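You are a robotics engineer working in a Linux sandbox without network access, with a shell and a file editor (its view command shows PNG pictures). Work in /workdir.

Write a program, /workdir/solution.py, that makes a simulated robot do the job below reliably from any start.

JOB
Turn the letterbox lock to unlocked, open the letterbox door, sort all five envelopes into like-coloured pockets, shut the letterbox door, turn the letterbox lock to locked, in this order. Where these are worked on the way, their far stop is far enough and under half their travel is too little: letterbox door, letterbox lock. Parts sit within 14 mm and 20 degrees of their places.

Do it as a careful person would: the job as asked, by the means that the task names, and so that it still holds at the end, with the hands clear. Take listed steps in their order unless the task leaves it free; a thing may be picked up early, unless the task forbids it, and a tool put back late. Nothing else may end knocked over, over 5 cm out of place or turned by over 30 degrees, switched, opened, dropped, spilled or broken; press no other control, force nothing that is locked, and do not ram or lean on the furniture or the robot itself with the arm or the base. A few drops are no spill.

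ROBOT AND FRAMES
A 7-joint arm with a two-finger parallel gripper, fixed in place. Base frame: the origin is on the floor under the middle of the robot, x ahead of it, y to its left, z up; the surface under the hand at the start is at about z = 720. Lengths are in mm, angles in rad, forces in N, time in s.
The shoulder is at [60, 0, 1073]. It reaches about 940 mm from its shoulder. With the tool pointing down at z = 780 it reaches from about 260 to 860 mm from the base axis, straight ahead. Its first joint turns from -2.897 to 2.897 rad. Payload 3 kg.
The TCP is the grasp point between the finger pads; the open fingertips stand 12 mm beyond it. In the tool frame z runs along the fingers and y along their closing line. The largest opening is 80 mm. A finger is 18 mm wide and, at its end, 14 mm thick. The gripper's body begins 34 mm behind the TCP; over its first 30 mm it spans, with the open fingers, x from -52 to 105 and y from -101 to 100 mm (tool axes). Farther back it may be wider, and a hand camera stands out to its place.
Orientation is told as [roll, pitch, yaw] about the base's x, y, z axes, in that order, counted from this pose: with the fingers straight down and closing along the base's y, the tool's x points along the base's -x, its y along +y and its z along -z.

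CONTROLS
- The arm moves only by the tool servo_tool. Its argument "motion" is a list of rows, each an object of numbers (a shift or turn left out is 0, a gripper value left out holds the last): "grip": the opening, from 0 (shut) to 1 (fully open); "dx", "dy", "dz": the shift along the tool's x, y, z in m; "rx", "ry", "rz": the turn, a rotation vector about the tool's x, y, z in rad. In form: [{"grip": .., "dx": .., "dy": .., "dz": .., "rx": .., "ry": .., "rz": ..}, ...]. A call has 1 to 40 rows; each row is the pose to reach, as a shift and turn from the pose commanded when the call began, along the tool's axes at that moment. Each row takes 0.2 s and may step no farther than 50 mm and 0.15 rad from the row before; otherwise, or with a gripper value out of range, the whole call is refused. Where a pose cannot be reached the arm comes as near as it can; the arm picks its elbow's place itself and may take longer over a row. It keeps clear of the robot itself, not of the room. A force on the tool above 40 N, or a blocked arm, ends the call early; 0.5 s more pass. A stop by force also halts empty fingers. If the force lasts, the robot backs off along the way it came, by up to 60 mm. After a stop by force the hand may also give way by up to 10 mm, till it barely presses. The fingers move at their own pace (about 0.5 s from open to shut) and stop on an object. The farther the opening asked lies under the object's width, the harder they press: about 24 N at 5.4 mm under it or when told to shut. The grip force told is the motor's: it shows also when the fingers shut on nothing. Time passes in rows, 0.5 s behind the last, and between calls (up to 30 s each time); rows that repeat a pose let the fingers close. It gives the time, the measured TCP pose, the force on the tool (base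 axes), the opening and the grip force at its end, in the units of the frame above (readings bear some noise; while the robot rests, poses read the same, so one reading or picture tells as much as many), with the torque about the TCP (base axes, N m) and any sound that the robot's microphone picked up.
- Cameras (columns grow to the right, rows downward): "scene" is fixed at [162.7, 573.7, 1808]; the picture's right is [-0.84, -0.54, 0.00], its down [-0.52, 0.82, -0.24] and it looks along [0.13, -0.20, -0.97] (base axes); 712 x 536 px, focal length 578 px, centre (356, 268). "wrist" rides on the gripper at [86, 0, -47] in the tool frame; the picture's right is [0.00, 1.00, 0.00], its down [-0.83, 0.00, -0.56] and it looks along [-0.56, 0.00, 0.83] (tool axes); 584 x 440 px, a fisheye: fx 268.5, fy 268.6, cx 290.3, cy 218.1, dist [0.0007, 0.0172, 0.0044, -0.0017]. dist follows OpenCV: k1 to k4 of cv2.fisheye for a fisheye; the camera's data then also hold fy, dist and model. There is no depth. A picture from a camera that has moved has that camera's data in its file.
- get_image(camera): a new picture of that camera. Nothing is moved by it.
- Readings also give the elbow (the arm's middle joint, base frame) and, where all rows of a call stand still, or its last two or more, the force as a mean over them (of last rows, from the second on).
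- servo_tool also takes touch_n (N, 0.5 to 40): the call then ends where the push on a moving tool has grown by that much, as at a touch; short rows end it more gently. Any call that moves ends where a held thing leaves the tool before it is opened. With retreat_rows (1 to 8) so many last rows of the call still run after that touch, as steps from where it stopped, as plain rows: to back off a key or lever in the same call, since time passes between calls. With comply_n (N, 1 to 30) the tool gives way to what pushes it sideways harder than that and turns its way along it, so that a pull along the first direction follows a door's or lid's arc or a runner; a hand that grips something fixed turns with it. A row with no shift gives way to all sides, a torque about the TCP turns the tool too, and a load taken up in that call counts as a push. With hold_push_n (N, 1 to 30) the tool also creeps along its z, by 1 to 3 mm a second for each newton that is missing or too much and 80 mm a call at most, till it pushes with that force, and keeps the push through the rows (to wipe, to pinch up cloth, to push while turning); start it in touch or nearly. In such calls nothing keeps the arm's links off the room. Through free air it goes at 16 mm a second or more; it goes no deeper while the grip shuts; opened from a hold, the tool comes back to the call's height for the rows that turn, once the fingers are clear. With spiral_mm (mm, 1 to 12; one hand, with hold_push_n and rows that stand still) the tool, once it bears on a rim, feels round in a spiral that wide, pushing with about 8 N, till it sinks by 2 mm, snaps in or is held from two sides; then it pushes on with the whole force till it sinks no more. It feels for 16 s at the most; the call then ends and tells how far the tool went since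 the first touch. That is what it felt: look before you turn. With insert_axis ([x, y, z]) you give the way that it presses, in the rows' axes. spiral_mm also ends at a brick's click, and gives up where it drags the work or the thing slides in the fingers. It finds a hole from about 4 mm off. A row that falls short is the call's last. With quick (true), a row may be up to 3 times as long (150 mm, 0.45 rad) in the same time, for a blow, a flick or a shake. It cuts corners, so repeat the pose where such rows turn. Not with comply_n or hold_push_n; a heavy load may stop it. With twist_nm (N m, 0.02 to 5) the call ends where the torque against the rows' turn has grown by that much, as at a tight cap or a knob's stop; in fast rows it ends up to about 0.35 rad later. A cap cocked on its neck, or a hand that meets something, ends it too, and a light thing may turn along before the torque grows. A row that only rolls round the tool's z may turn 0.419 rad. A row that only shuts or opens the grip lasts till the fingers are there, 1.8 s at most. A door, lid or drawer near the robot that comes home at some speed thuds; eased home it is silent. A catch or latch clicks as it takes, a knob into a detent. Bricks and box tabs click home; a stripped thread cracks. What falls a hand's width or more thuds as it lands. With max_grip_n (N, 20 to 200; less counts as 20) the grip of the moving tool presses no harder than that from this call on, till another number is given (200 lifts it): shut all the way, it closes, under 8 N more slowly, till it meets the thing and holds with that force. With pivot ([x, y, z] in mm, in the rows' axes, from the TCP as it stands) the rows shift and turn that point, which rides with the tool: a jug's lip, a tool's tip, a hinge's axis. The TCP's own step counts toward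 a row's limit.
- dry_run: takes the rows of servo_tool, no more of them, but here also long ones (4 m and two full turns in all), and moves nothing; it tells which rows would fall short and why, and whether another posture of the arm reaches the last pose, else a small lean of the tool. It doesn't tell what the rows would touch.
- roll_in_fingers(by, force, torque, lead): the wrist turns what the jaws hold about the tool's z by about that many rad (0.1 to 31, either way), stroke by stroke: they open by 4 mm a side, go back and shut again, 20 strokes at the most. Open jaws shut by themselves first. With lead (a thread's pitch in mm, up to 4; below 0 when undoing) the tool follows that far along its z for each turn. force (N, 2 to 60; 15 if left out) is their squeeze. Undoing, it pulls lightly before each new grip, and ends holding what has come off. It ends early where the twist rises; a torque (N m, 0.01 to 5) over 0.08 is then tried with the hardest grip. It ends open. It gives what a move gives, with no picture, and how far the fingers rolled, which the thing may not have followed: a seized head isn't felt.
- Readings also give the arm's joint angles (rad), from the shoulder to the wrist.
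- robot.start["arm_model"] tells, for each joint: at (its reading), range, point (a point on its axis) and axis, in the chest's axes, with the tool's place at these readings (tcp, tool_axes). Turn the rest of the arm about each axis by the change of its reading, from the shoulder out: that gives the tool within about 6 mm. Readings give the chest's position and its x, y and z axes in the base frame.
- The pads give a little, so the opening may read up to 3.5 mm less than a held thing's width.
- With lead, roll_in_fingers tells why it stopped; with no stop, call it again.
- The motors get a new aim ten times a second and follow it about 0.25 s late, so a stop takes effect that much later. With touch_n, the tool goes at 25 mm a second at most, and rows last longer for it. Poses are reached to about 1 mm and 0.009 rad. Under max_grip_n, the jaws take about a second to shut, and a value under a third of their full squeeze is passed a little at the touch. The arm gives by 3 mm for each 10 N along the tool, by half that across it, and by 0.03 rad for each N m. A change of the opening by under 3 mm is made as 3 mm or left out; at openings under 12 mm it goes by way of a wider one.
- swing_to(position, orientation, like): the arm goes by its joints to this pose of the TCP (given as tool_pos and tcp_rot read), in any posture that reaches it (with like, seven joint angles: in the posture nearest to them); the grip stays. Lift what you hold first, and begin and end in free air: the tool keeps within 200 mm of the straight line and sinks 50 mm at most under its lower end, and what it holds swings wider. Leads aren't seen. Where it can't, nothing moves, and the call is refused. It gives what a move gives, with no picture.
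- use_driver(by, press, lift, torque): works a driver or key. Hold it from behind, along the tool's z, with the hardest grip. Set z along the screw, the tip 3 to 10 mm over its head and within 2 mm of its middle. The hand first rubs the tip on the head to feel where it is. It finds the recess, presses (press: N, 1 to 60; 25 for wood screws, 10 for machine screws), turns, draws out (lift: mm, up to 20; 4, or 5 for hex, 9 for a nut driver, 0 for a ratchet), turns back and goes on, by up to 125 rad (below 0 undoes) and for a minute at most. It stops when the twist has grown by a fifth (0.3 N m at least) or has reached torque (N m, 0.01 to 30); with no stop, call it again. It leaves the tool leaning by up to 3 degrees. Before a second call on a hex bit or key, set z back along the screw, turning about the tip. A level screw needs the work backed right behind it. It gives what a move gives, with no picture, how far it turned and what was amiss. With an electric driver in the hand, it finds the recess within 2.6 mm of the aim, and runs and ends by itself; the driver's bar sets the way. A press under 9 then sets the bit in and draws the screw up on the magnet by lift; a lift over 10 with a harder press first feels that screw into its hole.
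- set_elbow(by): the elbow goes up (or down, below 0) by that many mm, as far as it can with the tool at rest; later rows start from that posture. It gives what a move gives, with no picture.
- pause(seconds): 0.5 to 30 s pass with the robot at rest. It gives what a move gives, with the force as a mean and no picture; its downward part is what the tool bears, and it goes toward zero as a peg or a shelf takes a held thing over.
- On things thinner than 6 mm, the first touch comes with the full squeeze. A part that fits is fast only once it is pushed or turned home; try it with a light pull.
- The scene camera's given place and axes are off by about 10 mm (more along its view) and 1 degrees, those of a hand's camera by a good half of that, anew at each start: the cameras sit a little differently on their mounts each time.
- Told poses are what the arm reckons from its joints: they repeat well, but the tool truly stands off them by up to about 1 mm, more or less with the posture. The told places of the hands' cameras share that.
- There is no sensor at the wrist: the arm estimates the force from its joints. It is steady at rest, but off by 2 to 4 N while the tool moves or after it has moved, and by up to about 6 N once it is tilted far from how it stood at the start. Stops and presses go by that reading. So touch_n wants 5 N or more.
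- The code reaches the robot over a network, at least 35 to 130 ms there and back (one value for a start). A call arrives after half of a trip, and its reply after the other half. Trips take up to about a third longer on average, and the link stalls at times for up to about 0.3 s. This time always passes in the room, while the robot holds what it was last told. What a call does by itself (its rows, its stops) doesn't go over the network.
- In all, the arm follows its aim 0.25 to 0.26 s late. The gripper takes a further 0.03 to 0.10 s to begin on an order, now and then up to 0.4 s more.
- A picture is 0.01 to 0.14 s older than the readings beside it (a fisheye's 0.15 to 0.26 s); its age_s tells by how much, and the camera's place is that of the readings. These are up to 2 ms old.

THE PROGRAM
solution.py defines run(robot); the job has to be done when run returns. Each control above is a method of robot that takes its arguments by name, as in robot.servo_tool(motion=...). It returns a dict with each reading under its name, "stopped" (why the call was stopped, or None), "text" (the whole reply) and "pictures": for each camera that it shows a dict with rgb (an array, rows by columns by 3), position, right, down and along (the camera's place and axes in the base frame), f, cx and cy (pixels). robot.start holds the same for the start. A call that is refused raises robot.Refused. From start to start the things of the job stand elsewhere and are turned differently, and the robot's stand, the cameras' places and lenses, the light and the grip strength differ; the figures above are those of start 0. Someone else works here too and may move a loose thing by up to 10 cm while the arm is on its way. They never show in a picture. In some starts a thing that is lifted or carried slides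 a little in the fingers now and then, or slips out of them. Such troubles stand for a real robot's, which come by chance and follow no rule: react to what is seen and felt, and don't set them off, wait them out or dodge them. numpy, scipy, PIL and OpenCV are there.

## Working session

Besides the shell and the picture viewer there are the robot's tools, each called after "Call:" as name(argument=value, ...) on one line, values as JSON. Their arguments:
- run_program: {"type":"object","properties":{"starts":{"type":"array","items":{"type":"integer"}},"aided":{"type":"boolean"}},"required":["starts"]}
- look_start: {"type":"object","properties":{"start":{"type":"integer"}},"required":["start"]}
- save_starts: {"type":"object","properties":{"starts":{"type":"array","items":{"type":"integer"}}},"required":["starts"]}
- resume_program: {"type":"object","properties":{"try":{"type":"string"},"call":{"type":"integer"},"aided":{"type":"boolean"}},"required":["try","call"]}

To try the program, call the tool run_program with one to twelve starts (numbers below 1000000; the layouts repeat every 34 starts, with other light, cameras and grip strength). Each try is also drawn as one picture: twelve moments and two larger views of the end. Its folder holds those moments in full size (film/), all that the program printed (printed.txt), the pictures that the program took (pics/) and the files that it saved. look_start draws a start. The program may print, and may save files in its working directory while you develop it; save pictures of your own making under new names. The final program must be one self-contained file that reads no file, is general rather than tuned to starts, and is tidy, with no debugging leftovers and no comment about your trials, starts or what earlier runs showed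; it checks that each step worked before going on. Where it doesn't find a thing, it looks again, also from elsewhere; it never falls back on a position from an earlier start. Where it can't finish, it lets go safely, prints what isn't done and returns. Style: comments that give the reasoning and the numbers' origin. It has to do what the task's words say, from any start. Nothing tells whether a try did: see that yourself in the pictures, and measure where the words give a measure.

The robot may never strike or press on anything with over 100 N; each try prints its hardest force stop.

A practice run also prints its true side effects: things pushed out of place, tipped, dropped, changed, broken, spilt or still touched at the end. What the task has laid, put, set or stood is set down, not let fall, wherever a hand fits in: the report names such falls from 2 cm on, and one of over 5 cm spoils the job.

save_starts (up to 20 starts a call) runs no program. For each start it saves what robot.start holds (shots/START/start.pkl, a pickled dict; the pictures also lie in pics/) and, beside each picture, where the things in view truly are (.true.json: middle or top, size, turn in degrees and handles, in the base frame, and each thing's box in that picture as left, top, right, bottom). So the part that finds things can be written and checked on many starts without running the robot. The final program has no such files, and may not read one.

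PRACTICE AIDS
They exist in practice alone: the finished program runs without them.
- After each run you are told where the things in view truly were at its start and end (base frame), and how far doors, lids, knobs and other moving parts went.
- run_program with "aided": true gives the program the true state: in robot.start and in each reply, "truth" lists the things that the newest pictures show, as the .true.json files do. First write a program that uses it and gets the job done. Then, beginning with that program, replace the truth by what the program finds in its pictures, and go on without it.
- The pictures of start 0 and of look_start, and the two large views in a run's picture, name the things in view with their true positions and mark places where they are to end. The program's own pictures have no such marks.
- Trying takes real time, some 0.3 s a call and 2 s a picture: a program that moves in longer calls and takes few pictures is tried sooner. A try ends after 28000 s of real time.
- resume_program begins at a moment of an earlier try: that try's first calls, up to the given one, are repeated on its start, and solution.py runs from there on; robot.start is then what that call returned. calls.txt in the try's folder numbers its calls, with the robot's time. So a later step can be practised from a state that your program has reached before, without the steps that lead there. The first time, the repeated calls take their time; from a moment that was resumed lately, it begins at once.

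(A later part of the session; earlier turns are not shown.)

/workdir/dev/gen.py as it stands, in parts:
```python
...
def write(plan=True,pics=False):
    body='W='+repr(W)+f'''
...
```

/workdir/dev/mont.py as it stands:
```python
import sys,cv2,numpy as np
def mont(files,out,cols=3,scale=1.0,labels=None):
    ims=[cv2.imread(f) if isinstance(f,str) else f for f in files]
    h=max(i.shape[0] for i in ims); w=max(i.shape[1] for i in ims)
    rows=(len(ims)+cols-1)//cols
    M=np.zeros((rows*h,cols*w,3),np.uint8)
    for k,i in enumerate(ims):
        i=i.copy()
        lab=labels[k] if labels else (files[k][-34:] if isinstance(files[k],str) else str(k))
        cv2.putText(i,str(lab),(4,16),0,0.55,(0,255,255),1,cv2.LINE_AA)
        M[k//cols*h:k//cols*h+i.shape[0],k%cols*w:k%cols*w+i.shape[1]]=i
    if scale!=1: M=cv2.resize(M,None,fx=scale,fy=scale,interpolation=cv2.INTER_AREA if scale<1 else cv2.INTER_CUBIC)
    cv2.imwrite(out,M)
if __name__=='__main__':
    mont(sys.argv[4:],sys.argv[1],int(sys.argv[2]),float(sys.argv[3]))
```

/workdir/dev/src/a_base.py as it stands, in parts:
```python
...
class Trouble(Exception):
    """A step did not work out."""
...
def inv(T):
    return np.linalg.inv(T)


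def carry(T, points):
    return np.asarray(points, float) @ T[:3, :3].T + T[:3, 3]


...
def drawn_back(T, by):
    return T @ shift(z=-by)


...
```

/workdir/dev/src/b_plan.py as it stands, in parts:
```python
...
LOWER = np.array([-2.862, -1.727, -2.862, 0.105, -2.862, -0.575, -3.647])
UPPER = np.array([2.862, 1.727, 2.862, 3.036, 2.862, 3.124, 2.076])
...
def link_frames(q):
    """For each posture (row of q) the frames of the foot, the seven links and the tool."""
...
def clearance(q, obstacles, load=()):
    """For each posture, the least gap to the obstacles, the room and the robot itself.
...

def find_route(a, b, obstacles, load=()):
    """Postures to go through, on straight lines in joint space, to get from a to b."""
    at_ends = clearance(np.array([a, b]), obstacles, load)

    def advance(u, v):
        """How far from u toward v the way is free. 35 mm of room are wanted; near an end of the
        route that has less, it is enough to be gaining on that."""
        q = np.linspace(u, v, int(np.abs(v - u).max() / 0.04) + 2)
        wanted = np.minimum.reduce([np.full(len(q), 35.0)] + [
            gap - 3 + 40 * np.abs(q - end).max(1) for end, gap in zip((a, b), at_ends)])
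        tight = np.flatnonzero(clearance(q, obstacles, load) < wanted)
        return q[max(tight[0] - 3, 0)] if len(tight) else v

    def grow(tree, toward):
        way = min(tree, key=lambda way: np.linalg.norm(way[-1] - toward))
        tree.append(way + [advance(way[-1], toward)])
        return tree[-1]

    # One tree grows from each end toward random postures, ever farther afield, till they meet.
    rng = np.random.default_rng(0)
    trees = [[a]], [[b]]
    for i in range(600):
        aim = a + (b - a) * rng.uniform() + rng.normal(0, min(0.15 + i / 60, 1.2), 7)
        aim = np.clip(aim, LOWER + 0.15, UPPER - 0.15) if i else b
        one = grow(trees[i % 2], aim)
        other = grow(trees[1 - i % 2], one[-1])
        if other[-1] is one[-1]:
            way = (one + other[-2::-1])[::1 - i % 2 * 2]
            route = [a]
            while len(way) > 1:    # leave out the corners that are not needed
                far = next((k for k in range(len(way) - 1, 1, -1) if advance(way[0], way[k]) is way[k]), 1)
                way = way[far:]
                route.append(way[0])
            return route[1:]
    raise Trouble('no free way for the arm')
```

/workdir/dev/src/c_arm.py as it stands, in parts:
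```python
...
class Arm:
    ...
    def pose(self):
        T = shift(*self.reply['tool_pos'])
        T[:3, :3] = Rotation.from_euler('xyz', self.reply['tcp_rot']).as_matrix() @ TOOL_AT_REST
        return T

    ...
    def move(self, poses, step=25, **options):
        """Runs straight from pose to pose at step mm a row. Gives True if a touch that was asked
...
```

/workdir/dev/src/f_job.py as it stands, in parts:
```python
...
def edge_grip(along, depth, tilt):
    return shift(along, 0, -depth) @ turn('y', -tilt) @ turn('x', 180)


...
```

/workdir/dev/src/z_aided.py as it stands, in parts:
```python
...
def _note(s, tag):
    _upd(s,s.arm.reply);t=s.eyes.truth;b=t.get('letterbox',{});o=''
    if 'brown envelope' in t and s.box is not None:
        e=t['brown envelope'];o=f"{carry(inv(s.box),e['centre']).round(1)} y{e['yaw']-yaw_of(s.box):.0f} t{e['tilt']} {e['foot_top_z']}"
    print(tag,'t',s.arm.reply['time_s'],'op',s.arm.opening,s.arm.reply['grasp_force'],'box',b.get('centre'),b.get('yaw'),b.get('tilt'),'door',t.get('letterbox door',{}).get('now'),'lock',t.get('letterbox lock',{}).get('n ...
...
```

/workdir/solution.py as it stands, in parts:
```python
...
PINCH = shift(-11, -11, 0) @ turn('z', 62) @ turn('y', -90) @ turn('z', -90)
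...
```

```bash
cd /workdir/dev; python - <<'EOF'
s=open('src/b_plan.py').read()
old=s[s.index("    # One tree grows from each end"):s.index("        one = grow(trees[i % 2], aim)")]
new='''    # One tree grows from each end till they meet. Each step aims at the roomiest of some random
    # postures round one that the tree has reached.
    rng = np.random.default_rng(0)
    trees = [[a]], [[b]]
    for i in range(600):
        ways = trees[i % 2]
        aims = ways[rng.integers(len(ways))][-1] + rng.normal(0, rng.uniform(0.1, 0.8), (12, 7))
        aims = np.clip(aims, LOWER + 0.15, UPPER - 0.15)
        aim = aims[clearance(aims, obstacles, load).argmax()] if i else b
'''
s=s.replace(old,new).replace("q[max(tight[0] - 3, 0)]","q[max(tight[0] - 2, 0)]")
open('src/b_plan.py','w').write(s)
EOF
cat > p6.py <<'EOF'
exec(open('/workdir/dev/p1.py').read().rsplit("if __name__",1)[0])
import pickle,time
for s in (7,8,28):
    a,b,ob,load=pickle.load(open(f'fail{s}.pkl','rb'));t=time.time()
    try: r=find_route(a,b,ob,load);print(np.round(r,1),[link_frames(q)[0,8,:3,3].round() for q in r])
    except Trouble: print('fail')
    print(time.time()-t)
EOF
python p6.py
```

```text
fail
8.330474853515625
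[[-1.5  0.6  1.7  2.7 -2.4 -0.4  0.2]
 [-1.6  0.5  2.   2.2 -2.4 -0.2 -0.3]
 [ 0.2 -0.1  0.6  2.2 -1.1  1.3 -0.3]
 [ 0.6 -0.2  0.6  2.4 -0.6  1.4 -0.8]] [array([ 309.,  251., 1001.]), array([ 519.,  282., 1203.]), array([ 505.,  260., 1142.]), array([ 303.,  313., 1038.])]
5.005899667739868
[[-1.7  0.5  2.   2.7 -2.3 -0.3  1. ]
 [-1.9  0.6  2.1  2.6 -2.5 -0.4  1.1]
 [-2.   0.4  2.   2.5 -2.5 -0.3  1.1]
 [-1.9  0.8  1.9  2.2 -2.3 -0.   0.8]
 [-0.9  0.5  1.8  2.2 -1.5  1.6 -0.1]
 [-0.7  0.5  2.   2.4 -1.1  1.7 -0.7]] [array([ 335.,  255., 1025.]), array([ 351.,  235., 1047.]), array([ 465.,  115., 1013.]), array([ 603.,   44., 1244.]), array([ 567.,  205., 1106.]), array([ 357.,  297., 1038.])]
8.019684076309204
```

```bash
cd /workdir/dev; python - <<'EOF'
s=open('src/b_plan.py').read()
old=s[s.index("    def grow(tree, toward):"):s.index("        if other[-1] is one[-1]:")]
new='''    def grow(tree, toward):
        """Extends the tree toward a posture. Only roomy postures are kept to grow on from."""
        way = min(tree, key=lambda way: np.linalg.norm(way[-1] - toward) * rng.uniform(1, 1.5))
        way = way + [advance(way[-1], toward)]
        if clearance(way[-1], obstacles, load)[0] > 45:
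            tree.append(way)
        return way

    def escape(end):
        """Small steps from an end of the route that each gain as much room as they can."""
        tree = [[end]]
        for _ in range(8):
            here = tree[-1][-1]
            steps = np.clip(here + rng.normal(0, 0.1, (150, 7)), LOWER + 0.03, UPPER - 0.03)
            step = steps[clearance(steps, obstacles, load).argmax()]
            if advance(here, step) is step:
                tree.append(tree[-1] + [step])
        return tree

    if advance(a, b) is b:
        return [b]
    # One tree grows from each end toward random postures, ever farther afield, till they meet.
    rng = np.random.default_rng(0)
    trees = escape(a), escape(b)
    for i in range(600):
        aims = a + (b - a) * rng.uniform() + rng.normal(0, min(0.2 + i / 60, 1.2), (10, 7))
        aims = np.clip(aims, LOWER + 0.15, UPPER - 0.15)
        one = grow(trees[i % 2], aims[clearance(aims, obstacles, load).argmax()])
        other = grow(trees[1 - i % 2], one[-1])
'''
s=s.replace(old,new)
open('src/b_plan.py','w').write(s)
EOF
python p6.py
```

```text
fail
13.24387001991272
[[-1.5  0.6  1.8  2.6 -2.7 -0.5  0.3]
 [-1.6  0.8  2.   2.3 -2.5 -0.4  0.5]
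 [ 0.  -0.2  1.6  2.1 -1.9  0.9  0.1]
 [ 0.6 -0.3  0.4  2.4 -0.8  1.3 -0.8]
 [ 0.6 -0.2  0.6  2.4 -0.6  1.4 -0.8]] [array([ 313.,  229., 1020.]), array([ 469.,  220., 1201.]), array([  90.,  645., 1211.]), array([ 388.,  276., 1084.]), array([ 303.,  313., 1038.])]
0.9915733337402344
[[-1.7  0.5  2.   2.6 -2.5 -0.5  0.4]
 [-2.6  0.6  1.7  2.5 -2.5  0.2 -1. ]
 [-0.7  0.5  2.   2.4 -1.1  1.7 -0.7]] [array([ 331.,  233., 1039.]), array([ 448., -329., 1024.]), array([ 357.,  297., 1038.])]
1.5592219829559326
```

```bash
cd /workdir/dev; cat > p7.py <<'EOF'
exec(open('/workdir/dev/p1.py').read().rsplit("if __name__",1)[0])
import pickle,time
a,b,ob,load=pickle.load(open(f'fail7.pkl','rb'));rng=np.random.default_rng(0);here=a
print(link_frames(a)[0,:,:3,3].round())
for _ in range(25):
    steps = np.clip(here + rng.normal(0, 0.1, (150, 7)), LOWER + 0.03, UPPER - 0.03)
    c=clearance(steps,ob,load);here=steps[c.argmax()];print(here.round(2),c.max().round(),link_frames(here)[0,8,:3,3].round(),clearance(here,[],load).round(),clearance(np.linspace(here,b,40),ob,load).min().round())
EOF
python p7.py
```

```text
[[  60.    0.  740.]
 [  60.    0. 1073.]
 [  60.    0. 1073.]
 [ 120. -133. 1354.]
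 [ 167.  -68. 1374.]
 [ 234.  242. 1143.]
 [ 234.  242. 1143.]
 [ 154.  277. 1151.]
 [ 196.  408.  996.]]
[-1.23  0.39  2.26  2.74 -1.78  0.04  0.32] 33.0 [171. 415. 998.] [33.] -52.0
[-1.27  0.48  2.31  2.76 -1.71  0.13  0.23] 30.0 [ 181.  415. 1018.] [30.] -49.0
[-1.23  0.72  2.43  2.63 -1.84  0.16  0.22] 51.0 [ 160.  451. 1186.] [75.] -52.0
[-1.3   0.66  2.26  2.34 -1.84  0.4   0.2 ] 136.0 [ 401.  428. 1260.] [136.] -9.0
[-1.38  0.76  2.17  2.22 -1.86  0.34  0.42] 151.0 [ 506.  339. 1326.] [151.] -8.0
[-1.3   0.86  2.05  2.22 -1.78  0.35  0.5 ] 150.0 [ 535.  318. 1304.] [150.] -12.0
[-1.24  1.05  1.94  2.21 -1.52  0.27  0.45] 151.0 [ 561.  286. 1301.] [151.] -18.0
[-1.24  1.11  1.91  2.18 -1.6   0.2   0.35] 152.0 [ 575.  263. 1315.] [152.] -21.0
[-1.22  1.09  1.96  2.2  -1.55  0.23  0.28] 153.0 [ 552.  286. 1323.] [153.] -17.0
[-1.1   1.15  2.01  2.2  -1.53  0.29  0.27] 153.0 [ 512.  335. 1345.] [153.] -32.0
[-1.08  1.    1.91  2.19 -1.56  0.21  0.28] 153.0 [ 518.  361. 1298.] [153.] -31.0
[-1.1   1.18  1.95  2.18 -1.54  0.29  0.29] 153.0 [ 543.  317. 1325.] [153.] -27.0
[-1.12  1.28  1.97  2.18 -1.53  0.3   0.24] 153.0 [ 554.  288. 1338.] [153.] -27.0
[-1.06  1.39  2.    2.13 -1.45  0.42  0.26] 153.0 [ 580.  271. 1345.] [153.] -27.0
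[-0.94  1.42  2.02  2.16 -1.53  0.45  0.23] 154.0 [ 533.  332. 1342.] [154.] -39.0
[-1.01  1.4   1.98  2.12 -1.45  0.4   0.22] 154.0 [ 570.  296. 1339.] [154.] -36.0
[-1.06  1.42  1.97  2.13 -1.42  0.37  0.23] 154.0 [ 587.  267. 1338.] [154.] -30.0
[-1.09  1.43  1.98  2.15 -1.38  0.47  0.2 ] 154.0 [ 592.  256. 1314.] [154.] -22.0
[-1.05  1.45  1.9   2.18 -1.38  0.39  0.23] 154.0 [ 583.  287. 1280.] [154.] -32.0
[-1.27  1.41  1.99  2.13 -1.37  0.42  0.22] 154.0 [ 627.  159. 1334.] [154.] -7.0
[-1.15  1.18  1.89  2.17 -1.27  0.46  0.21] 154.0 [ 597.  276. 1257.] [154.] -18.0
[-1.12  1.17  1.84  2.15 -1.25  0.52  0.2 ] 154.0 [ 605.  283. 1224.] [154.] -14.0
[-1.15  1.46  1.89  2.16 -1.17  0.58  0.18] 154.0 [ 618.  229. 1238.] [154.] -10.0
[-1.24  1.49  2.07  2.17 -1.14  0.63  0.17] 153.0 [ 594.  176. 1331.] [153.] -7.0
[-1.19  1.47  2.03  2.08 -1.21  0.51  0.2 ] 154.0 [ 629.  167. 1350.] [154.] -6.0
```

```bash
cd /workdir/dev; python - <<'EOF'
s=open('src/b_plan.py').read()
s=s.replace("def find_route(a, b, obstacles, load=()):","def find_route(a, b, obstacles, load=(), room=35.0):")
s=s.replace('''35 mm of room are wanted; near an end of the
        route that has less, it is enough to be gaining on that."""''','''Near an end of the route that has less room
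        than is wanted, it is enough to be gaining on that."""''').replace("np.full(len(q), 35.0)","np.full(len(q), room)").replace("gap - 3 + 40 * np.abs","gap - 3 + room * np.abs")
s=s.replace("load)[0] > 45:","load)[0] > room + 10:").replace("for i in range(600):","for i in range(200):").replace("0.2 + i / 60","0.2 + i / 50").replace("for _ in range(8):\n            here","for _ in range(10):\n            here")
s=s.replace("    raise Trouble('no free way for the arm')","    if room > 15:\n        return find_route(a, b, obstacles, load, room - 12)\n    raise Trouble('no free way for the arm')")
open('src/b_plan.py','w').write(s)
EOF
python p6.py; export OMP_NUM_THREADS=1; (python mock.py 7 8  > o1.txt 2>&1 &  python mock.py 28 > o2.txt 2>&1; wait); cat o1.txt o2.txt | sort -n;  ./build.sh a_base.py b_plan.py c_arm.py d_things.py f_job.py z_aided.py
```

```text
[[-1.2  1.2  2.7  2.9  0.1  1.2 -1.4]
 [-0.4  0.8  2.   2.5 -1.2  2.  -0.5]] [array([   4.,  267., 1121.]), array([ 263.,  318., 1038.])]
6.589370012283325
[[-1.5  0.6  1.8  2.6 -2.7 -0.5  0.3]
 [-1.7  0.6  2.   2.1 -2.6 -0.2  0.9]
 [ 0.6 -0.4  0.3  2.5 -0.7  1.2 -0.9]
 [ 0.6 -0.2  0.6  2.4 -0.6  1.4 -0.8]] [array([ 313.,  229., 1020.]), array([ 569.,  158., 1218.]), array([ 387.,  256., 1126.]), array([ 303.,  313., 1038.])]
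1.0107343196868896
[[-1.6  0.5  1.9  2.6 -2.5 -0.5  0.4]
 [-2.5  1.6  1.4  2.4 -2.7 -0.4 -0.2]
 [-0.7  0.5  2.   2.4 -1.1  1.7 -0.7]] [array([ 311.,  246., 1044.]), array([ 393., -235., 1075.]), array([ 357.,  297., 1038.])]
2.9023306369781494
7 32s 110 pull_d3:36/0.07 [[3.5, 0.0, -1.0]] tip_le0:29/0.04 [0.0, 0.0, 3.4] [[0, -10, 0]] turn_k5:78/0.23
8 17s 106 [[3.6, 0.0, -1.0]] tip_le0:29/0.04 [0.0, 20.0, 3.4] [[180, -10, 0]] turn_k5:79/0.39
28 40s 109 pull_d0:61/0.08 [[1.8, 2.5, 1.0]] tip_le0:29/0.04 [0.0, 0.0, 2.4] place0:4/0.74 [[180, 7, 16]] turn_k5:72/0.30
```

Call:
run_program(starts=[0,7,9], aided=true)

```text
start 0: the program ran to its end; ended at 193 s after 120 calls; force stops 0; side effects: none; picture: runs/023_start0/film.png
truly, at the start (base frame, mm): letterbox door middle [343.0, 609.0, 858.0], turned to 0.0 degrees (shut 0.0, open 112.0); sorting rack middle [605.0, 412.0, 776.0], turned 56.0 degrees; red envelope middle [371.0, 281.0, 781.0], turned -50.0 degrees; purple envelope middle [322.0, 240.0, 781.0], turned -50.0 degrees; orange envelope middle [396.0, 302.0, 781.0], turned -50.0 degrees; teal envelope middle [347.0, 261.0, 781.0], turned -50.0 degrees; black key middle [358.0, 552.0, 863.0], turned 23.0 degrees; letterbox middle [384.0, 627.0, 866.0], turned -67.0 degrees; letter stand middle [356.0, 269.0, 738.0], turned -50.0 degrees
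truly, at the end (base frame, mm): letterbox lock middle [164.0, 679.0, 855.0], turned to 89.9 degrees (shut 0.0, open 90.0); letterbox door middle [223.0, 687.0, 858.0], turned to 112.0 degrees (shut 0.0, open 112.0); sorting rack middle [605.0, 412.0, 776.0], turned 56.0 degrees; brown envelope middle [393.0, 622.0, 832.0], turned -157.0 degrees; red envelope middle [628.0, 397.0, 796.0], turned 56.0 degrees; purple envelope middle [322.0, 240.0, 781.0], turned -50.0 degrees; orange envelope middle [396.0, 302.0, 781.0], turned -50.0 degrees; teal envelope middle [347.0, 261.0, 781.0], turned -50.0 degrees; letter stand middle [356.0, 269.0, 738.0], turned -50.0 degrees; rubber stamp middle [672.0, 156.0, 759.0], turned -57.0 degrees; letterbox middle [383.0, 627.0, 866.0], turned -67.0 degrees
truly, parts that move: letterbox door turns from 0 (shut) to 112 (open) degrees: 0 at the start, 0 to 112 on the way, 112 at the end; letterbox lock turns from 0 (shut) to 90 (open) degrees: 0 at the start, 0 to 89.9 on the way, 89.9 at the end
.1 op 5.0 24.2 box [384.0, 627.0, 866.0] -67.0 0 door 0.1 lock 89.9 env [  8.5   7.3 112. ] y-90 t70 [724.0, 940.0] 
turned t 101.9 op 5.0 23.9 box [384.0, 627.0, 866.0] -67.0 0 door 30.2 lock 89.9 env [  8.5   7.3 112. ] y-90 t70 [724.0, 940.0] 
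pulled t 105.2 op 24.1 0.1 box [384.0, 627.0, 866.0] -67.0 0 door 30.2 lock 89.9 env [  8.5   7.3 112. ] y-90 t70 [724.0, 940.0] 
push (0, 0)
pushed t 136.8 op 0.0 18.2 box [383.0, 627.0, 866.0] -67.0 0 door 112.0 lock 89.9 env [  8.5   7.3 112. ] y-90 t70 [724.0, 940.0] 
order [np.float64(3.4372860756987906), 0, -1]
along (np.float64(3.8007711291351765), 0)
stand2 t 146.7 op 14.0 0.0 box [383.0, 627.0, 866.0] -67.0 0 door 112.0 lock 89.9 env [  8.5   7.3 112. ] y-90 t70 [724.0, 940.0] 
gripped t 151.8 op 1.6 23.7 box [383.0, 627.0, 866.0] -67.0 0 door 112.0 lock 89.9 env [  8.5   7.3 112. ] y-90 t70 [724.0, 940.0] 
lifted2 t 155.2 op 1.6 23.9 box [383.0, 627.0, 866.0] -67.0 0 door 112.0 lock 89.9 env [  8.5   7.3 112. ] y-90 t70 [724.0, 940.0] 
place (0, -7, 0)
rack1 t 162.1 op 1.6 23.6 box [383.0, 627.0, 866.0] -67.0 0 door 112.0 lock 89.9 env [  8.5   7.3 112. ] y-90 t70 [724.0, 940.0] 
rim1 t 163.9 op 1.6 23.8 box [383.0, 627.0, 866.0] -67.0 0 door 112.0 lock 89.9 env [  8.5   7.3 112. ] y-90 t70 [724.0, 940.0] 
touched False [-0.2  0.1  2.4] [-0.9, -1.7, 3.5]
in t 172.0 op 1.6 24.0 box [383.0, 627.0, 866.0] -67.0 0 door 112.0 lock 89.9 env [  8.5   7.3 112. ] y-90 t70 [724.0, 940.0] 
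placed1 t 176.7 op 9.2 0.0 box [383.0, 627.0, 866.0] -67.0 0 door 112.0 lock 89.9 env [  8.5   7.3 112. ] y-90 t70 [724.0, 940.0] 
along (np.float64(3.3643801985970994), 0)
stand0 t 186.1 op 14.2 0.1 box [383.0, 627.0, 866.0] -67.0 0 door 112.0 lock 89.9 env [  8.5   7.3 112. ] y-90 t70 [724.0, 940.0] 
gripped t 191.5 op 1.2 24.1 box [383.0, 627.0, 866.0] -67.0 0 door 112.0 lock 89.9 env [  8.5   7.3 112. ] y-90 t70 [724.0, 940.0] 
Traceback (most recent call last):
  File "solution.py", line 826, in run
    try: j.run()
         ~~~~~^^
  File "solution.py", line 775, in run
    self.sort_card(slot, pocket)
    ~~~~~~~~~~~~~~^^^^^^^^^^^^^^
  File "solution.py", line 666, in sort_card
    arm.move([drawn_back(path[1], 40)], 8)
    ~~~~~~~~^^^^^^^^^^^^^^^^^^^^^^^^^^^^^^
  File "solution.py", line 337, in move
    raise Trouble('the arm stopped short: %s' % (self.reply['stopped'] or 'out of reach'))
<run_path>.Trouble: the arm stopped short: stopped in row 5: the held thing left the tool; the commanded pose is now the measured one

start 7: the program ran to its end; ended at 485 s after 281 calls; force stops 0; side effects: none; picture: runs/023_start7/film.png
truly, at the start (base frame, mm): letterbox door middle [310.0, 549.0, 858.0], turned to 0.0 degrees (shut 0.0, open 112.0); sorting rack middle [563.0, 358.0, 776.0], turned 130.0 degrees; brown envelope middle [358.0, 570.0, 832.0], turned -147.0 degrees; red envelope middle [413.0, 240.0, 781.0], turned -54.0 degrees; purple envelope middle [361.0, 202.0, 781.0], turned -54.0 degrees; orange envelope middle [439.0, 259.0, 781.0], turned -54.0 degrees; teal envelope middle [387.0, 221.0, 781.0], turned -54.0 degrees; black key middle [334.0, 495.0, 863.0], turned 33.0 degrees; letterbox middle [348.0, 573.0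, 866.0], turned -57.0 degrees; letter stand middle [397.0, 229.0, 738.0], turned -54.0 degrees
truly, at the end (base frame, mm): letterbox lock middle [352.0, 496.0, 863.0], turned to 2.2 degrees (shut 0.0, open 90.0); letterbox door middle [310.0, 548.0, 858.0], turned to 0.1 degrees (shut 0.0, open 112.0); sorting rack middle [563.0, 358.0, 776.0], turned 130.0 degrees; brown envelope middle [611.0, 394.0, 791.0], turned 130.0 degrees; red envelope middle [584.0, 374.0, 796.0], turned 130.0 degrees; purple envelope middle [559.0, 354.0, 806.0], turned 130.0 degrees; orange envelope middle [535.0, 333.0, 816.0], turned -50.0 degrees; teal envelope middle [510.0, 313.0, 826.0], turned -50.0 degrees; black key middle [334.0, 494.0, 863.0], turned 32.0 degrees; letterbox middle [347.0, 572.0, 866.0], turned -57.0 degrees; letter stand middle [398.0, 229.0, 738.0], turned -54.0 degrees
truly, parts that move: letterbox door turns from 0 (shut) to 112 (open) degrees: 0 at the start, 0 to 112 on the way, 0.1 at the end; letterbox lock turns from 0 (shut) to 90 (open) degrees: 0 at the start, 0 to 88.2 on the way, 2.2 at the end
 
taken t 337.4 op 0.3 32.9 box [347.0, 573.0, 866.0] -57.0 0 door 112.0 lock 88.2 env [  15.2 -156.5  180. ] y85 t118 [798.0, 1002.0] 
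steepen 0 0 3.4
presteep t 362.4 op 0.0 32.7 box [347.0, 573.0, 866.0] -57.0 0 door 112.0 lock 88.2 env [ 260.5 -168.   248. ] y23 t90 [884.0, 1052.0] 
down t 366.5 op 0.0 32.7 box [347.0, 573.0, 866.0] -57.0 0 door 112.0 lock 88.2 env [ 261.1 -167.2  118. ] y24 t90 [754.0, 922.0] 
pivoted t 371.3 op 0.3 33.2 box [347.0, 573.0, 866.0] -57.0 0 door 112.0 lock 88.2 env [ 242.3 -174.    97. ] y25 t90 [756.0, 878.0] 
steep t 374.1 op 0.3 32.9 box [347.0, 573.0, 866.0] -57.0 0 door 112.0 lock 88.2 env [ 242.  -176.3  226. ] y23 t90 [884.0, 1009.0] 
place (0, -10, 0)
rack0 t 387.6 op 0.3 33.5 box [347.0, 573.0, 866.0] -57.0 0 door 112.0 lock 88.2 env [282.6 139.6 223. ] y187 t100 [869.0, 1017.0] 
rim0 t 389.4 op 0.3 33.1 box [347.0, 573.0, 866.0] -57.0 0 door 112.0 lock 88.2 env [285.6 125.8 150. ] y187 t99 [796.0, 943.0] 
EARLY TOUCH
touched True [ 1.2  4.4 47. ] [1.1, -0.3, -0.9]
in t 394.7 op 0.3 33.5 box [347.0, 573.0, 866.0] -57.0 0 door 112.0 lock 88.2 env [282.8 125.2 102. ] y185 t99 [750.0, 894.0] 
placed0 t 398.8 op 10.2 0.0 box [347.0, 573.0, 866.0] -57.0 0 door 112.0 lock 88.2 env [293.9 123.9  71. ] y187 t101 [732.0, 850.0] 
push (0, 0)
pushed t 425.4 op 0.0 23.9 box [347.0, 573.0, 866.0] -57.0 0 door 0.2 lock 88.2 env [293.9 123.9  71. ] y187 t101 [732.0, 850.0] 
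key (45, 90, 45)
key t 451.1 op 79.9 0.1 box [347.0, 573.0, 866.0] -57.0 0 door 0.2 lock 88.2 env [293.9 123.9  71. ] y187 t101 [732.0, 850.0] 
gripped t 457.8 op 5.4 33.1 box [347.0, 572.0, 866.0] -57.0 0 door 0.5 lock 88.2 env [293.9 123.9  71. ] y187 t101 [732.0, 850.0] 
turned t 461.8 op 5.1 33.0 box [346.0, 572.0, 866.0] -57.0 0 door 0.0 lock 59.7 env [293.9 123.9  71. ] y187 t101 [732.0, 850.0] 
keyleft t 465.1 op 24.1 0.1 box [346.0, 572.0, 866.0] -57.0 0 door 0.0 lock 59.6 env [293.6 125.3  71. ] y187 t101 [732.0, 850.0] 
key (45, 45, -13.0)
key t 468.2 op 79.9 0.2 box [346.0, 572.0, 866.0] -57.0 0 door 0.0 lock 59.6 env [293.6 125.3  71. ] y187 t101 [732.0, 850.0] 
gripped t 474.1 op 5.1 33.4 box [346.0, 572.0, 866.0] -57.0 0 door 0.0 lock 59.1 env [293.6 125.3  71. ] y187 t101 [732.0, 850.0] 
turned t 481.5 op 5.1 32.9 box [347.0, 572.0, 866.0] -57.0 0 door 0.1 lock 2.2 env [293.6 125.3  71. ] y187 t101 [732.0, 850.0] 
keyleft t 484.9 op 24.1 0.1 box [347.0, 572.0, 866.0] -57.0 0 door 0.1 lock 2.2 env [293.1 124.5  71. ] y187 t101 [732.0, 850.0]

start 9: the program ran to its end; ended at 489 s after 276 calls; force stops 0; side effects: none; picture: runs/023_start9/film.png
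truly, at the start (base frame, mm): letterbox lock middle [454.0, 592.0, 863.0], turned to 0.0 degrees (shut 0.0, open 90.0); letterbox door middle [390.0, 614.0, 858.0], turned to 0.0 degrees (shut 0.0, open 112.0); sorting rack middle [686.0, 497.0, 776.0], turned 120.0 degrees; brown envelope middle [419.0, 658.0, 832.0], turned -115.0 degrees; red envelope middle [480.0, 265.0, 781.0], turned -71.0 degrees; purple envelope middle [419.0, 244.0, 781.0], turned -71.0 degrees; orange envelope middle [510.0, 275.0, 781.0], turned -71.0 degrees; teal envelope middle [449.0, 254.0, 781.0], turned -71.0 degrees; black key middle [440.0, 581.0, 863.0], turned 65.0 degrees; letterbox middle [409.0, 654.0, 866.0], turned -25.0 degrees; letter stand middle [461.0, 258.0, 738.0], turned -71.0 degrees
truly, at the end (base frame, mm): letterbox lock middle [449.0, 595.0, 863.0], turned to 0.1 degrees (shut 0.0, open 90.0); letterbox door middle [385.0, 617.0, 858.0], turned to 0.0 degrees (shut 0.0, open 112.0); sorting rack middle [686.0, 497.0, 776.0], turned 120.0 degrees; brown envelope middle [728.0, 520.0, 791.0], turned 120.0 degrees; red envelope middle [701.0, 505.0, 796.0], turned 120.0 degrees; purple envelope middle [673.0, 489.0, 806.0], turned 120.0 degrees; orange envelope middle [645.0, 474.0, 816.0], turned 120.0 degrees; teal envelope middle [618.0, 457.0, 826.0], turned 120.0 degrees; black key middle [435.0, 583.0, 863.0], turned 65.0 degrees; letterbox middle [405.0, 657.0, 866.0], turned -26.0 degrees; letter stand middle [461.0, 258.0, 738.0], turned -71.0 degrees
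truly, parts that move: letterbox lock turns from 0 (shut) to 90 (open) degrees: 0 at the start, 0 to 90 on the way, 0.1 at the end; letterbox door turns from 0 (shut) to 112 (open) degrees: 0 at the start, 0 to 112 on the way, 0 at the end
24.0, 942.0] 
hook t 346.6 op 80.0 0.1 box [405.0, 656.0, 866.0] -26.0 0 door 111.6 lock 90.0 env [-33.1 -30.9 113. ] y57 t109 [724.0, 942.0] 
tipped t 346.6 op 80.0 0.1 box [405.0, 656.0, 866.0] -26.0 0 door 111.6 lock 90.0 env [-31.6 -31.  113. ] y58 t109 [724.0, 942.0] 
prepinch t 351.0 op 80.0 0.1 box [405.0, 656.0, 866.0] -26.0 0 door 111.6 lock 90.0 env [-31.6 -31.  113. ] y58 t109 [724.0, 942.0] 
pinched t 360.4 op 0.3 29.6 box [405.0, 656.0, 866.0] -26.0 0 door 111.6 lock 90.0 env [ -8.    0.5 130. ] y57 t108 [741.0, 960.0] 
taken t 367.5 op 0.3 29.7 box [405.0, 656.0, 866.0] -26.0 0 door 112.0 lock 90.0 env [  37.3 -158.7  249. ] y83 t118 [867.0, 1071.0] 
steepen 0 0 2.0
presteep t 382.3 op 0.0 29.6 box [405.0, 656.0, 866.0] -26.0 0 door 112.0 lock 90.0 env [ 172.3 -307.6  250. ] y-25 t90 [887.0, 1052.0] 
down t 387.1 op 0.0 29.8 box [405.0, 656.0, 866.0] -26.0 0 door 112.0 lock 90.0 env [ 171.4 -308.   120. ] y-25 t90 [758.0, 922.0] 
pivoted t 391.9 op 0.3 30.1 box [405.0, 656.0, 866.0] -26.0 0 door 112.0 lock 90.0 env [ 153.1 -298.    97. ] y-23 t90 [756.0, 879.0] 
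steep t 394.7 op 0.3 29.7 box [405.0, 656.0, 866.0] -26.0 0 door 112.0 lock 90.0 env [ 152.7 -299.4  227. ] y-25 t90 [885.0, 1009.0] 
place (0, 12.5, 32)
rack0 t 407.9 op 0.3 30.4 box [405.0, 656.0, 866.0] -26.0 0 door 112.0 lock 90.0 env [330.1   5.2 224. ] y146 t78 [871.0, 1016.0] 
rim0 t 409.9 op 0.3 29.8 box [405.0, 656.0, 866.0] -26.0 0 door 112.0 lock 90.0 env [340.1  19.  150. ] y146 t78 [798.0, 943.0] 
EARLY TOUCH
touched True [ 2.2 -7.1 24.9] [0.1, -1.8, -1.6]
in t 414.9 op 0.3 30.1 box [405.0, 656.0, 866.0] -26.0 0 door 112.0 lock 90.0 env [341.5  23.  106. ] y146 t77 [752.0, 900.0] 
placed0 t 419.2 op 10.2 0.1 box [405.0, 656.0, 866.0] -26.0 0 door 112.0 lock 90.0 env [349.9  19.4  71. ] y146 t79 [732.0, 850.0] 
push (0, 0)
pushed t 447.4 op 0.0 21.5 box [405.0, 656.0, 866.0] -26.0 0 door 0.0 lock 90.0 env [349.9  19.4  71. ] y146 t79 [732.0, 850.0] 
key (45, 90, -13.0)
key t 467.4 op 79.7 0.1 box [405.0, 656.0, 866.0] -26.0 0 door 0.0 lock 90.0 env [349.9  19.4  71. ] y146 t79 [732.0, 850.0] 
gripped t 473.5 op 5.8 29.5 box [404.0, 657.0, 866.0] -26.0 0 door 0.0 lock 90.0 env [349.9  19.4  71. ] y146 t79 [732.0, 850.0] 
turned t 485.1 op 5.1 29.8 box [405.0, 657.0, 866.0] -26.0 0 door 0.0 lock 0.1 env [349.9  19.4  71. ] y146 t79 [732.0, 850.0] 
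keyleft t 488.5 op 24.0 0.1 box [405.0, 657.0, 866.0] -26.0 0 door 0.0 lock 0.1 env [350.4  18.5  71. ] y146 t79 [732.0, 850.0]
```

```bash
cd /workdir/dev; cat > u2.py <<'EOF'
exec(open('/workdir/dev/p1.py').read().rsplit("if __name__",1)[0])
import glob,pickle
np.set_printoptions(precision=1,suppress=True)
for d in sys.argv[1:]:
  for f in sorted(glob.glob(f'/workdir/runs/{d}/v*_wrist.pkl')):
    tag=f.split('_')[-2]
    if tag in('taken','presteep','steep','rack0','rim0'):
        p=pickle.load(open(f,'rb'));e=p['truth']['brown envelope'];c=carry(inv(p['T']),e['centre'])
        print(d,tag,c,'dist',np.hypot(c[0],c[2]).round(1),'ang',np.degrees(np.arctan2(c[0],c[2])).round(1),e['foot_top_z'],e['yaw'],e['tilt'],p['T'][:3,3])
print(carry(inv(PINCH),(-60,-115,0)),carry(inv(edge_grip(-104,11,0)),(0,0,-60)))
EOF
python u2.py 022_start0 023_start7 023_start9; cd ../runs; python ../dev/mont.py ../dev/m1.png 3 0.9 023_start7/v*_{taken,presteep,steep,rack0,rim0}_wrist.png 023_start0/v*stand0*.png; grep -n "left the" -B3 023_start0/calls.txt | cut -c1-300; tail -3 023_start0/calls.txt | cut -c1-300
```

```text
022_start0 taken [ 12.8   2.5 118.8] dist 119.5 ang 6.1 [869.0, 1073.0] 17.0 118 [ 205.8  513.7 1066.2]
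023_start7 taken [ 11.8   2.1 120.7] dist 121.3 ang 5.6 [798.0, 1002.0] 28.0 118 [193.3 407.6 996.1]
023_start7 presteep [ 10.9   0.1 122.8] dist 123.3 ang 5.1 [884.0, 1052.0] -34.0 90 [ 263.9  319.4 1038.4]
023_start7 steep [113.7  -0.1  52.2] dist 125.1 ang 65.3 [884.0, 1008.0] -34.0 90 [236.8 337.4 998.4]
023_start7 rack0 [113.3   1.   53.2] dist 125.2 ang 64.8 [869.0, 1017.0] 130.0 100 [ 694.6  335.7 1007.3]
023_start7 rim0 [114.1   0.6  53.2] dist 125.9 ang 65.0 [796.0, 943.0] 130.0 99 [685.2 326.2 934.3]
023_start9 taken [ 13.6   2.3 120.6] dist 121.3 ang 6.4 [867.0, 1071.0] 57.0 118 [ 376.2  424.7 1066.2]
023_start9 presteep [ 14.   -1.  122.1] dist 122.9 ang 6.5 [887.0, 1052.0] -51.0 90 [ 360.   383.3 1037.7]
023_start9 steep [114.    0.2  51.3] dist 125.0 ang 65.8 [885.0, 1008.0] -51.0 90 [339.2 408.5 998.3]
023_start9 rack0 [115.8  -1.4  51.8] dist 126.8 ang 65.9 [871.0, 1016.0] 120.0 78 [ 748.5  415.  1006.5]
023_start9 rim0 [115.8  -1.4  52.3] dist 127.1 ang 65.7 [798.0, 942.0] 120.0 78 [763.1 422.8 933. ]
[  5.6  -0.  114.8] [104.  -0.  49.]
118 189.9 s servo_tool
119 191.5 s servo_tool
120 192.9 s servo_tool
```

View /workdir/dev/m1.png

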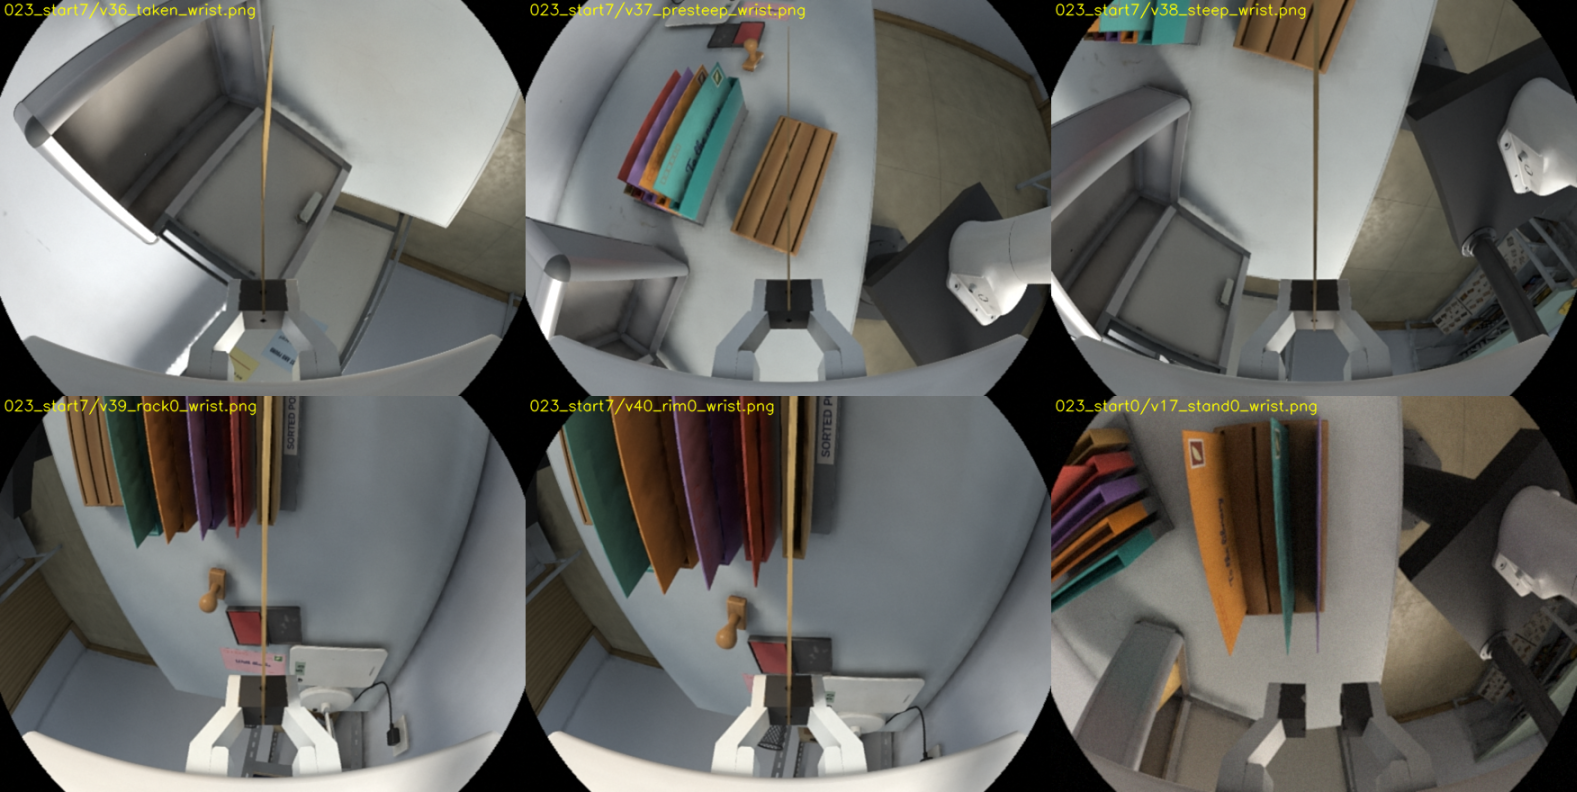

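```bash
cd /workdir/dev; cat > x1.py <<'EOF'

def run(robot):
    arm=Arm(robot)
    def rep(tag):
        r=robot.get_image(camera='wrist');cv2.imwrite(tag+'.png',r['pictures']['wrist']['rgb'][...,::-1])
        tr=r['truth'];tr=tr['things'] if isinstance(tr,dict) else tr
        print(tag,arm.pose[:3,3],arm.reply['tcp_rot'],arm.opening,arm.reply['wrist_force'],[ (t['centre'],t['tilt'],t['foot_top_z']) for t in tr if t['name']=='purple envelope'])
    rep('a')
    for i in range(8):
        try: arm.move([drawn_back(arm.aim,8)],8)
        except Trouble as e: print(e,arm.reply['text'])
        rep('b%d'%i)
EOF
cat src/a_base.py src/b_plan.py src/c_arm.py x1.py > ../solution.py
```

```text
(no output)
```

Call:
resume_program(try="runs/023_start0", call=119, aided=true)

```text
start 0: the program ran to its end; ended at 199 s after 17 calls; force stops 0; side effects: none; picture: runs/024_start0/film.png
truly, at the start (base frame, mm): letterbox door middle [343.0, 609.0, 858.0], turned to 0.0 degrees (shut 0.0, open 112.0); sorting rack middle [605.0, 412.0, 776.0], turned 56.0 degrees; red envelope middle [371.0, 281.0, 781.0], turned -50.0 degrees; purple envelope middle [322.0, 240.0, 781.0], turned -50.0 degrees; orange envelope middle [396.0, 302.0, 781.0], turned -50.0 degrees; teal envelope middle [347.0, 261.0, 781.0], turned -50.0 degrees; black key middle [358.0, 552.0, 863.0], turned 23.0 degrees; letterbox middle [384.0, 627.0, 866.0], turned -67.0 degrees; letter stand middle [356.0, 269.0, 738.0], turned -50.0 degrees
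truly, at the end (base frame, mm): letterbox lock middle [164.0, 679.0, 855.0], turned to 89.9 degrees (shut 0.0, open 90.0); letterbox door middle [223.0, 687.0, 858.0], turned to 112.0 degrees (shut 0.0, open 112.0); sorting rack middle [605.0, 412.0, 776.0], turned 56.0 degrees; brown envelope middle [393.0, 622.0, 832.0], turned -157.0 degrees; red envelope middle [628.0, 397.0, 796.0], turned 56.0 degrees; purple envelope middle [319.0, 237.0, 781.0], turned -50.0 degrees; orange envelope middle [396.0, 302.0, 781.0], turned -50.0 degrees; teal envelope middle [347.0, 261.0, 781.0], turned -50.0 degrees; letter stand middle [356.0, 269.0, 738.0], turned -50.0 degrees; rubber stamp middle [672.0, 156.0, 759.0], turned -57.0 degrees; letterbox middle [383.0, 627.0, 866.0], turned -67.0 degrees
truly, parts that move: letterbox door turns from 0 (shut) to 112 (open) degrees: 0 at the start, 0 to 112 on the way, 112 at the end; letterbox lock turns from 0 (shut) to 90 (open) degrees: 89.9 at the start, 89.9 to 89.9 on the way, 89.9 at the end
a [324.9 243.2 827.8] [0.087, 0.002, 2.269] 1.2 [-0.3, 0.1, 0.6] [([322.0, 240.0, 781.0], 85, [726.0, 836.0])]
b0 [325.  243.4 835.7] [0.089, 0.002, 2.269] 1.6 [-1.0, -0.2, 1.3] [([322.0, 241.0, 789.0], 85, [734.0, 844.0])]
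b1 [325.9 243.9 843.5] [0.089, 0.004, 2.269] 1.6 [-1.2, 1.6, -0.9] [([323.0, 241.0, 796.0], 85, [742.0, 851.0])]
b2 [326.4 244.4 852.1] [0.089, 0.002, 2.269] 0.0 [-1.5, 1.5, 0.9] [([319.0, 237.0, 781.0], 90, [726.0, 836.0])]
the arm stopped short: stopped in row 1: the held thing left the tool; the commanded pose is now the measured one time_s: 194.6
tool_pos: [326.5, 244.4, 852.0]
tcp_rot: [0.089, 0.002, 2.269]
wrist_force: [-1.3, 1.5, 0.8]
wrist_torque: [-0.27, -0.24, -0.3]
opening: 0.0
grasp_force: 18.2
joint angles: [-0.988, 1.262, 1.527, 2.663, -1.391, 1.33, -0.634]
elbow: [294.9, -206.9, 1166.0]
joints allow a turn about the tool's z of: [2.793, -2.967]
chest position: [0.1, -0.0, 1073.2]
chest axes: [[1.0, 0.0, 0.0], [0.0, 1.0, 0.0], [0.0, 0.0, 1.0]]
stopped in row 1: the held thing left the tool; the commanded pose is now the measured one
b3 [326.5 244.4 852. ] [0.089, 0.002, 2.269] 0.0 [-1.3, 1.5, 0.8] [([319.0, 237.0, 781.0], 90, [726.0, 836.0])]
b4 [326.8 245.  859.5] [0.089, 0.002, 2.269] 0.0 [-0.2, 2.1, -0.7] [([319.0, 237.0, 781.0], 90, [726.0, 836.0])]
b5 [327.2 245.7 867.6] [0.089, 0.002, 2.269] 0.0 [1.4, 0.7, -0.6] [([319.0, 237.0, 781.0], 90, [726.0, 836.0])]
b6 [328.3 246.  875.4] [0.089, 0.004, 2.269] 0.0 [0.5, 1.2, 2.3] [([319.0, 237.0, 781.0], 90, [726.0, 836.0])]
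b7 [328.9 246.4 884. ] [0.089, 0.002, 2.269] 0.0 [0.3, 0.1, -1.4] [([319.0, 237.0, 781.0], 90, [726.0, 836.0])]
```

```bash
cd /workdir
cd dev; cat geo2.py; cat s16.py | head -50
```

```text
exec(open('/workdir/dev/gen.py').read())
sym=lambda *P:[(i*x,y,z) for x,y,z in P for i in(-1,1)]
BODY=[hull(sym((17,-96,-34),(17,95,-34),(18.5,-103,-43),(19,101,-43),(19,97,-90),(19,85,-109),(25,-99,-95),(25,-88,-109),(31.5,0,-97),(31.5,0,-111),(22,22,-111),(6,101,-90),(6,100,-118))),
 hull(cub((-52,-16,-78),(-25,16,-43))),
 hull([(x,y,z) for x,z in((74,-58),(96,-42),(116,-68),(95,-84)) for y in(-14,14)]),
 hull([(x,y,z) for x,z in((30,-90),(30,-102),(85,-67),(85,-79)) for y in(-5,5)]),
 hull([(r*np.cos(a),r*np.sin(a),z) for a in np.arange(10)*np.pi/5 for r,z in((45,-111),(50,-260))]),
 hull(sym((28,-92,-111),(28,-92,-130),(40,-25,-111),(40,-25,-150)))]
BP=np.concatenate([edge_pts(h,8) for h in BODY])
def envF(al,xr):
    # foot at the lip; past 10 deg the lip's edge levers it back
    a=rad(al);y=max(-33,-34.5+11*np.tan(a));u=np.array([0,-np.sin(a),np.cos(a)])
    return T_(np.c_[[1,0,0],u,np.cross([1,0,0],u)],[xr-60,y,4])
BPD=np.concatenate([edge_pts(h,3) for h in BODY[:4]]);FPD=np.concatenate([edge_pts(h,1.5) for h in FPARTS])
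EPD=np.concatenate([np.linspace((x,0,0),(x,230,0),154) for x in(-60,60)]+[np.linspace((-60,230,0),(60,230,0),81)])
def touch(T,g,sB,E):
    M=np.linalg.inv(E)@T;Q=ap(np.linalg.inv(M),EPD);o={}
    for n,P,d in(('body',BPD,hsdf(Q,BODY)),('A',(FPD+[0,g/2,0])*[1,-sB,1],fsdf(Q,g,-sB)),('B',(FPD+[0,g/2,0])*[1,sB,1],fsdf(Q,g,sB))):
        P=ap(M,P);e=np.hypot(np.hypot(np.maximum(np.abs(P[:,0])-60,0),np.maximum(np.abs(P[:,1]-115)-115,0)),P[:,2])
        o[n]=(e.min(),P[e.argmin(),:2]) if e.min()<d.min() else (d.min(),EPD[d.argmin(),:2])
    return o
def rest(T,g,sB,xr,al):
    # let it lean forward from al till it meets the hand
    for _ in range(200):
        o=touch(T,g,sB,envF(al,xr));n=min(o,key=lambda k:o[k][0])
        o2=touch(T,g,sB,envF(al+.3,xr));f=[k for k in o if o2[k][0]<0.7 and o2[k][0]<o[k][0]]
        if f: return al,f[0],o[f[0]][1].round(),{k:round(v[0],1) for k,v in o.items()}
        al+=0.3 if o[n][0]<3 else min(3,o[n][0]/5)
        if al>70: break
    return al,'FALLS',None,None
def tool(c,z): c=unit(c);z=unit(np.array(z,float)-c*(c@z));return c,z
def at(sB,c,z,tip,which,g):
    # hand with closing axis c (toward B), fingers z, and the pad centre of finger which (+1 B, -1 A, 0 TCP) at tip
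    c,z=tool(c,z);y=c*sB;R=np.c_[np.cross(y,z),y,z];return T_(R,np.array(tip)-which*c*g/2)
def ypr(T,sB):
    z=T[:3,2];yaw=np.arctan2(-z[0],z[1]);p=np.arcsin(-z[2]);M=toolR(yaw,p,0).T@T[:3,:3];return np.degrees([yaw,p,np.arctan2(M[1,0],M[0,0])]).round()
def who(T,g=80,n=3):
    P0=np.r_[BP,fpts(g,1),fpts(g,-1)];P=ap(T,P0);o=[]
    for i,b in enumerate(BOX):
        d=sdf(P,*b);k=d.argmin();o.append((round(float(d[k]),1),i,P0[k].round().tolist(),P[k].round().tolist()))
    Q=ap(np.linalg.inv(T),BOXP);d=hsdf(Q,BODY);k=d.argmin();o.append((round(float(d[k]),1),'edge',Q[k].round().tolist(),BOXP[k].round().tolist()))
    return sorted(o,key=lambda t:t[0])[:n]
exec(open('/workdir/dev/s14.py').read().rsplit("if __name__",1)[0])
def bent(E,de,s0=230,back=0): return E@about((0,s0,0),rx(rad(de)))@T_(p=(0,0,-back))
if __name__=='__main__':
  for sB in(-1,1):
    for de in(0,10,20,30,40):
      for m in (0,6):
        o=[]
        for th in(20,30,40,50,60,70,80,90):
            Es=bent(E2,de);dep=10*np.cos(rad(th))*0.8+ 8*np.sin(rad(th));s=230-(8*np.cos(rad(th))+8*np.sin(rad(th)))
            T=pin((th,s,dep,0,0),sB,Es);T[:3,:3]=rz(-rad(m))@T[:3,:3]
            o.append(f'{clear_box(T,20):5.0f}/{ypr(T,sB)[1]:3.0f}')
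        print(sB,de,m,*o)
```

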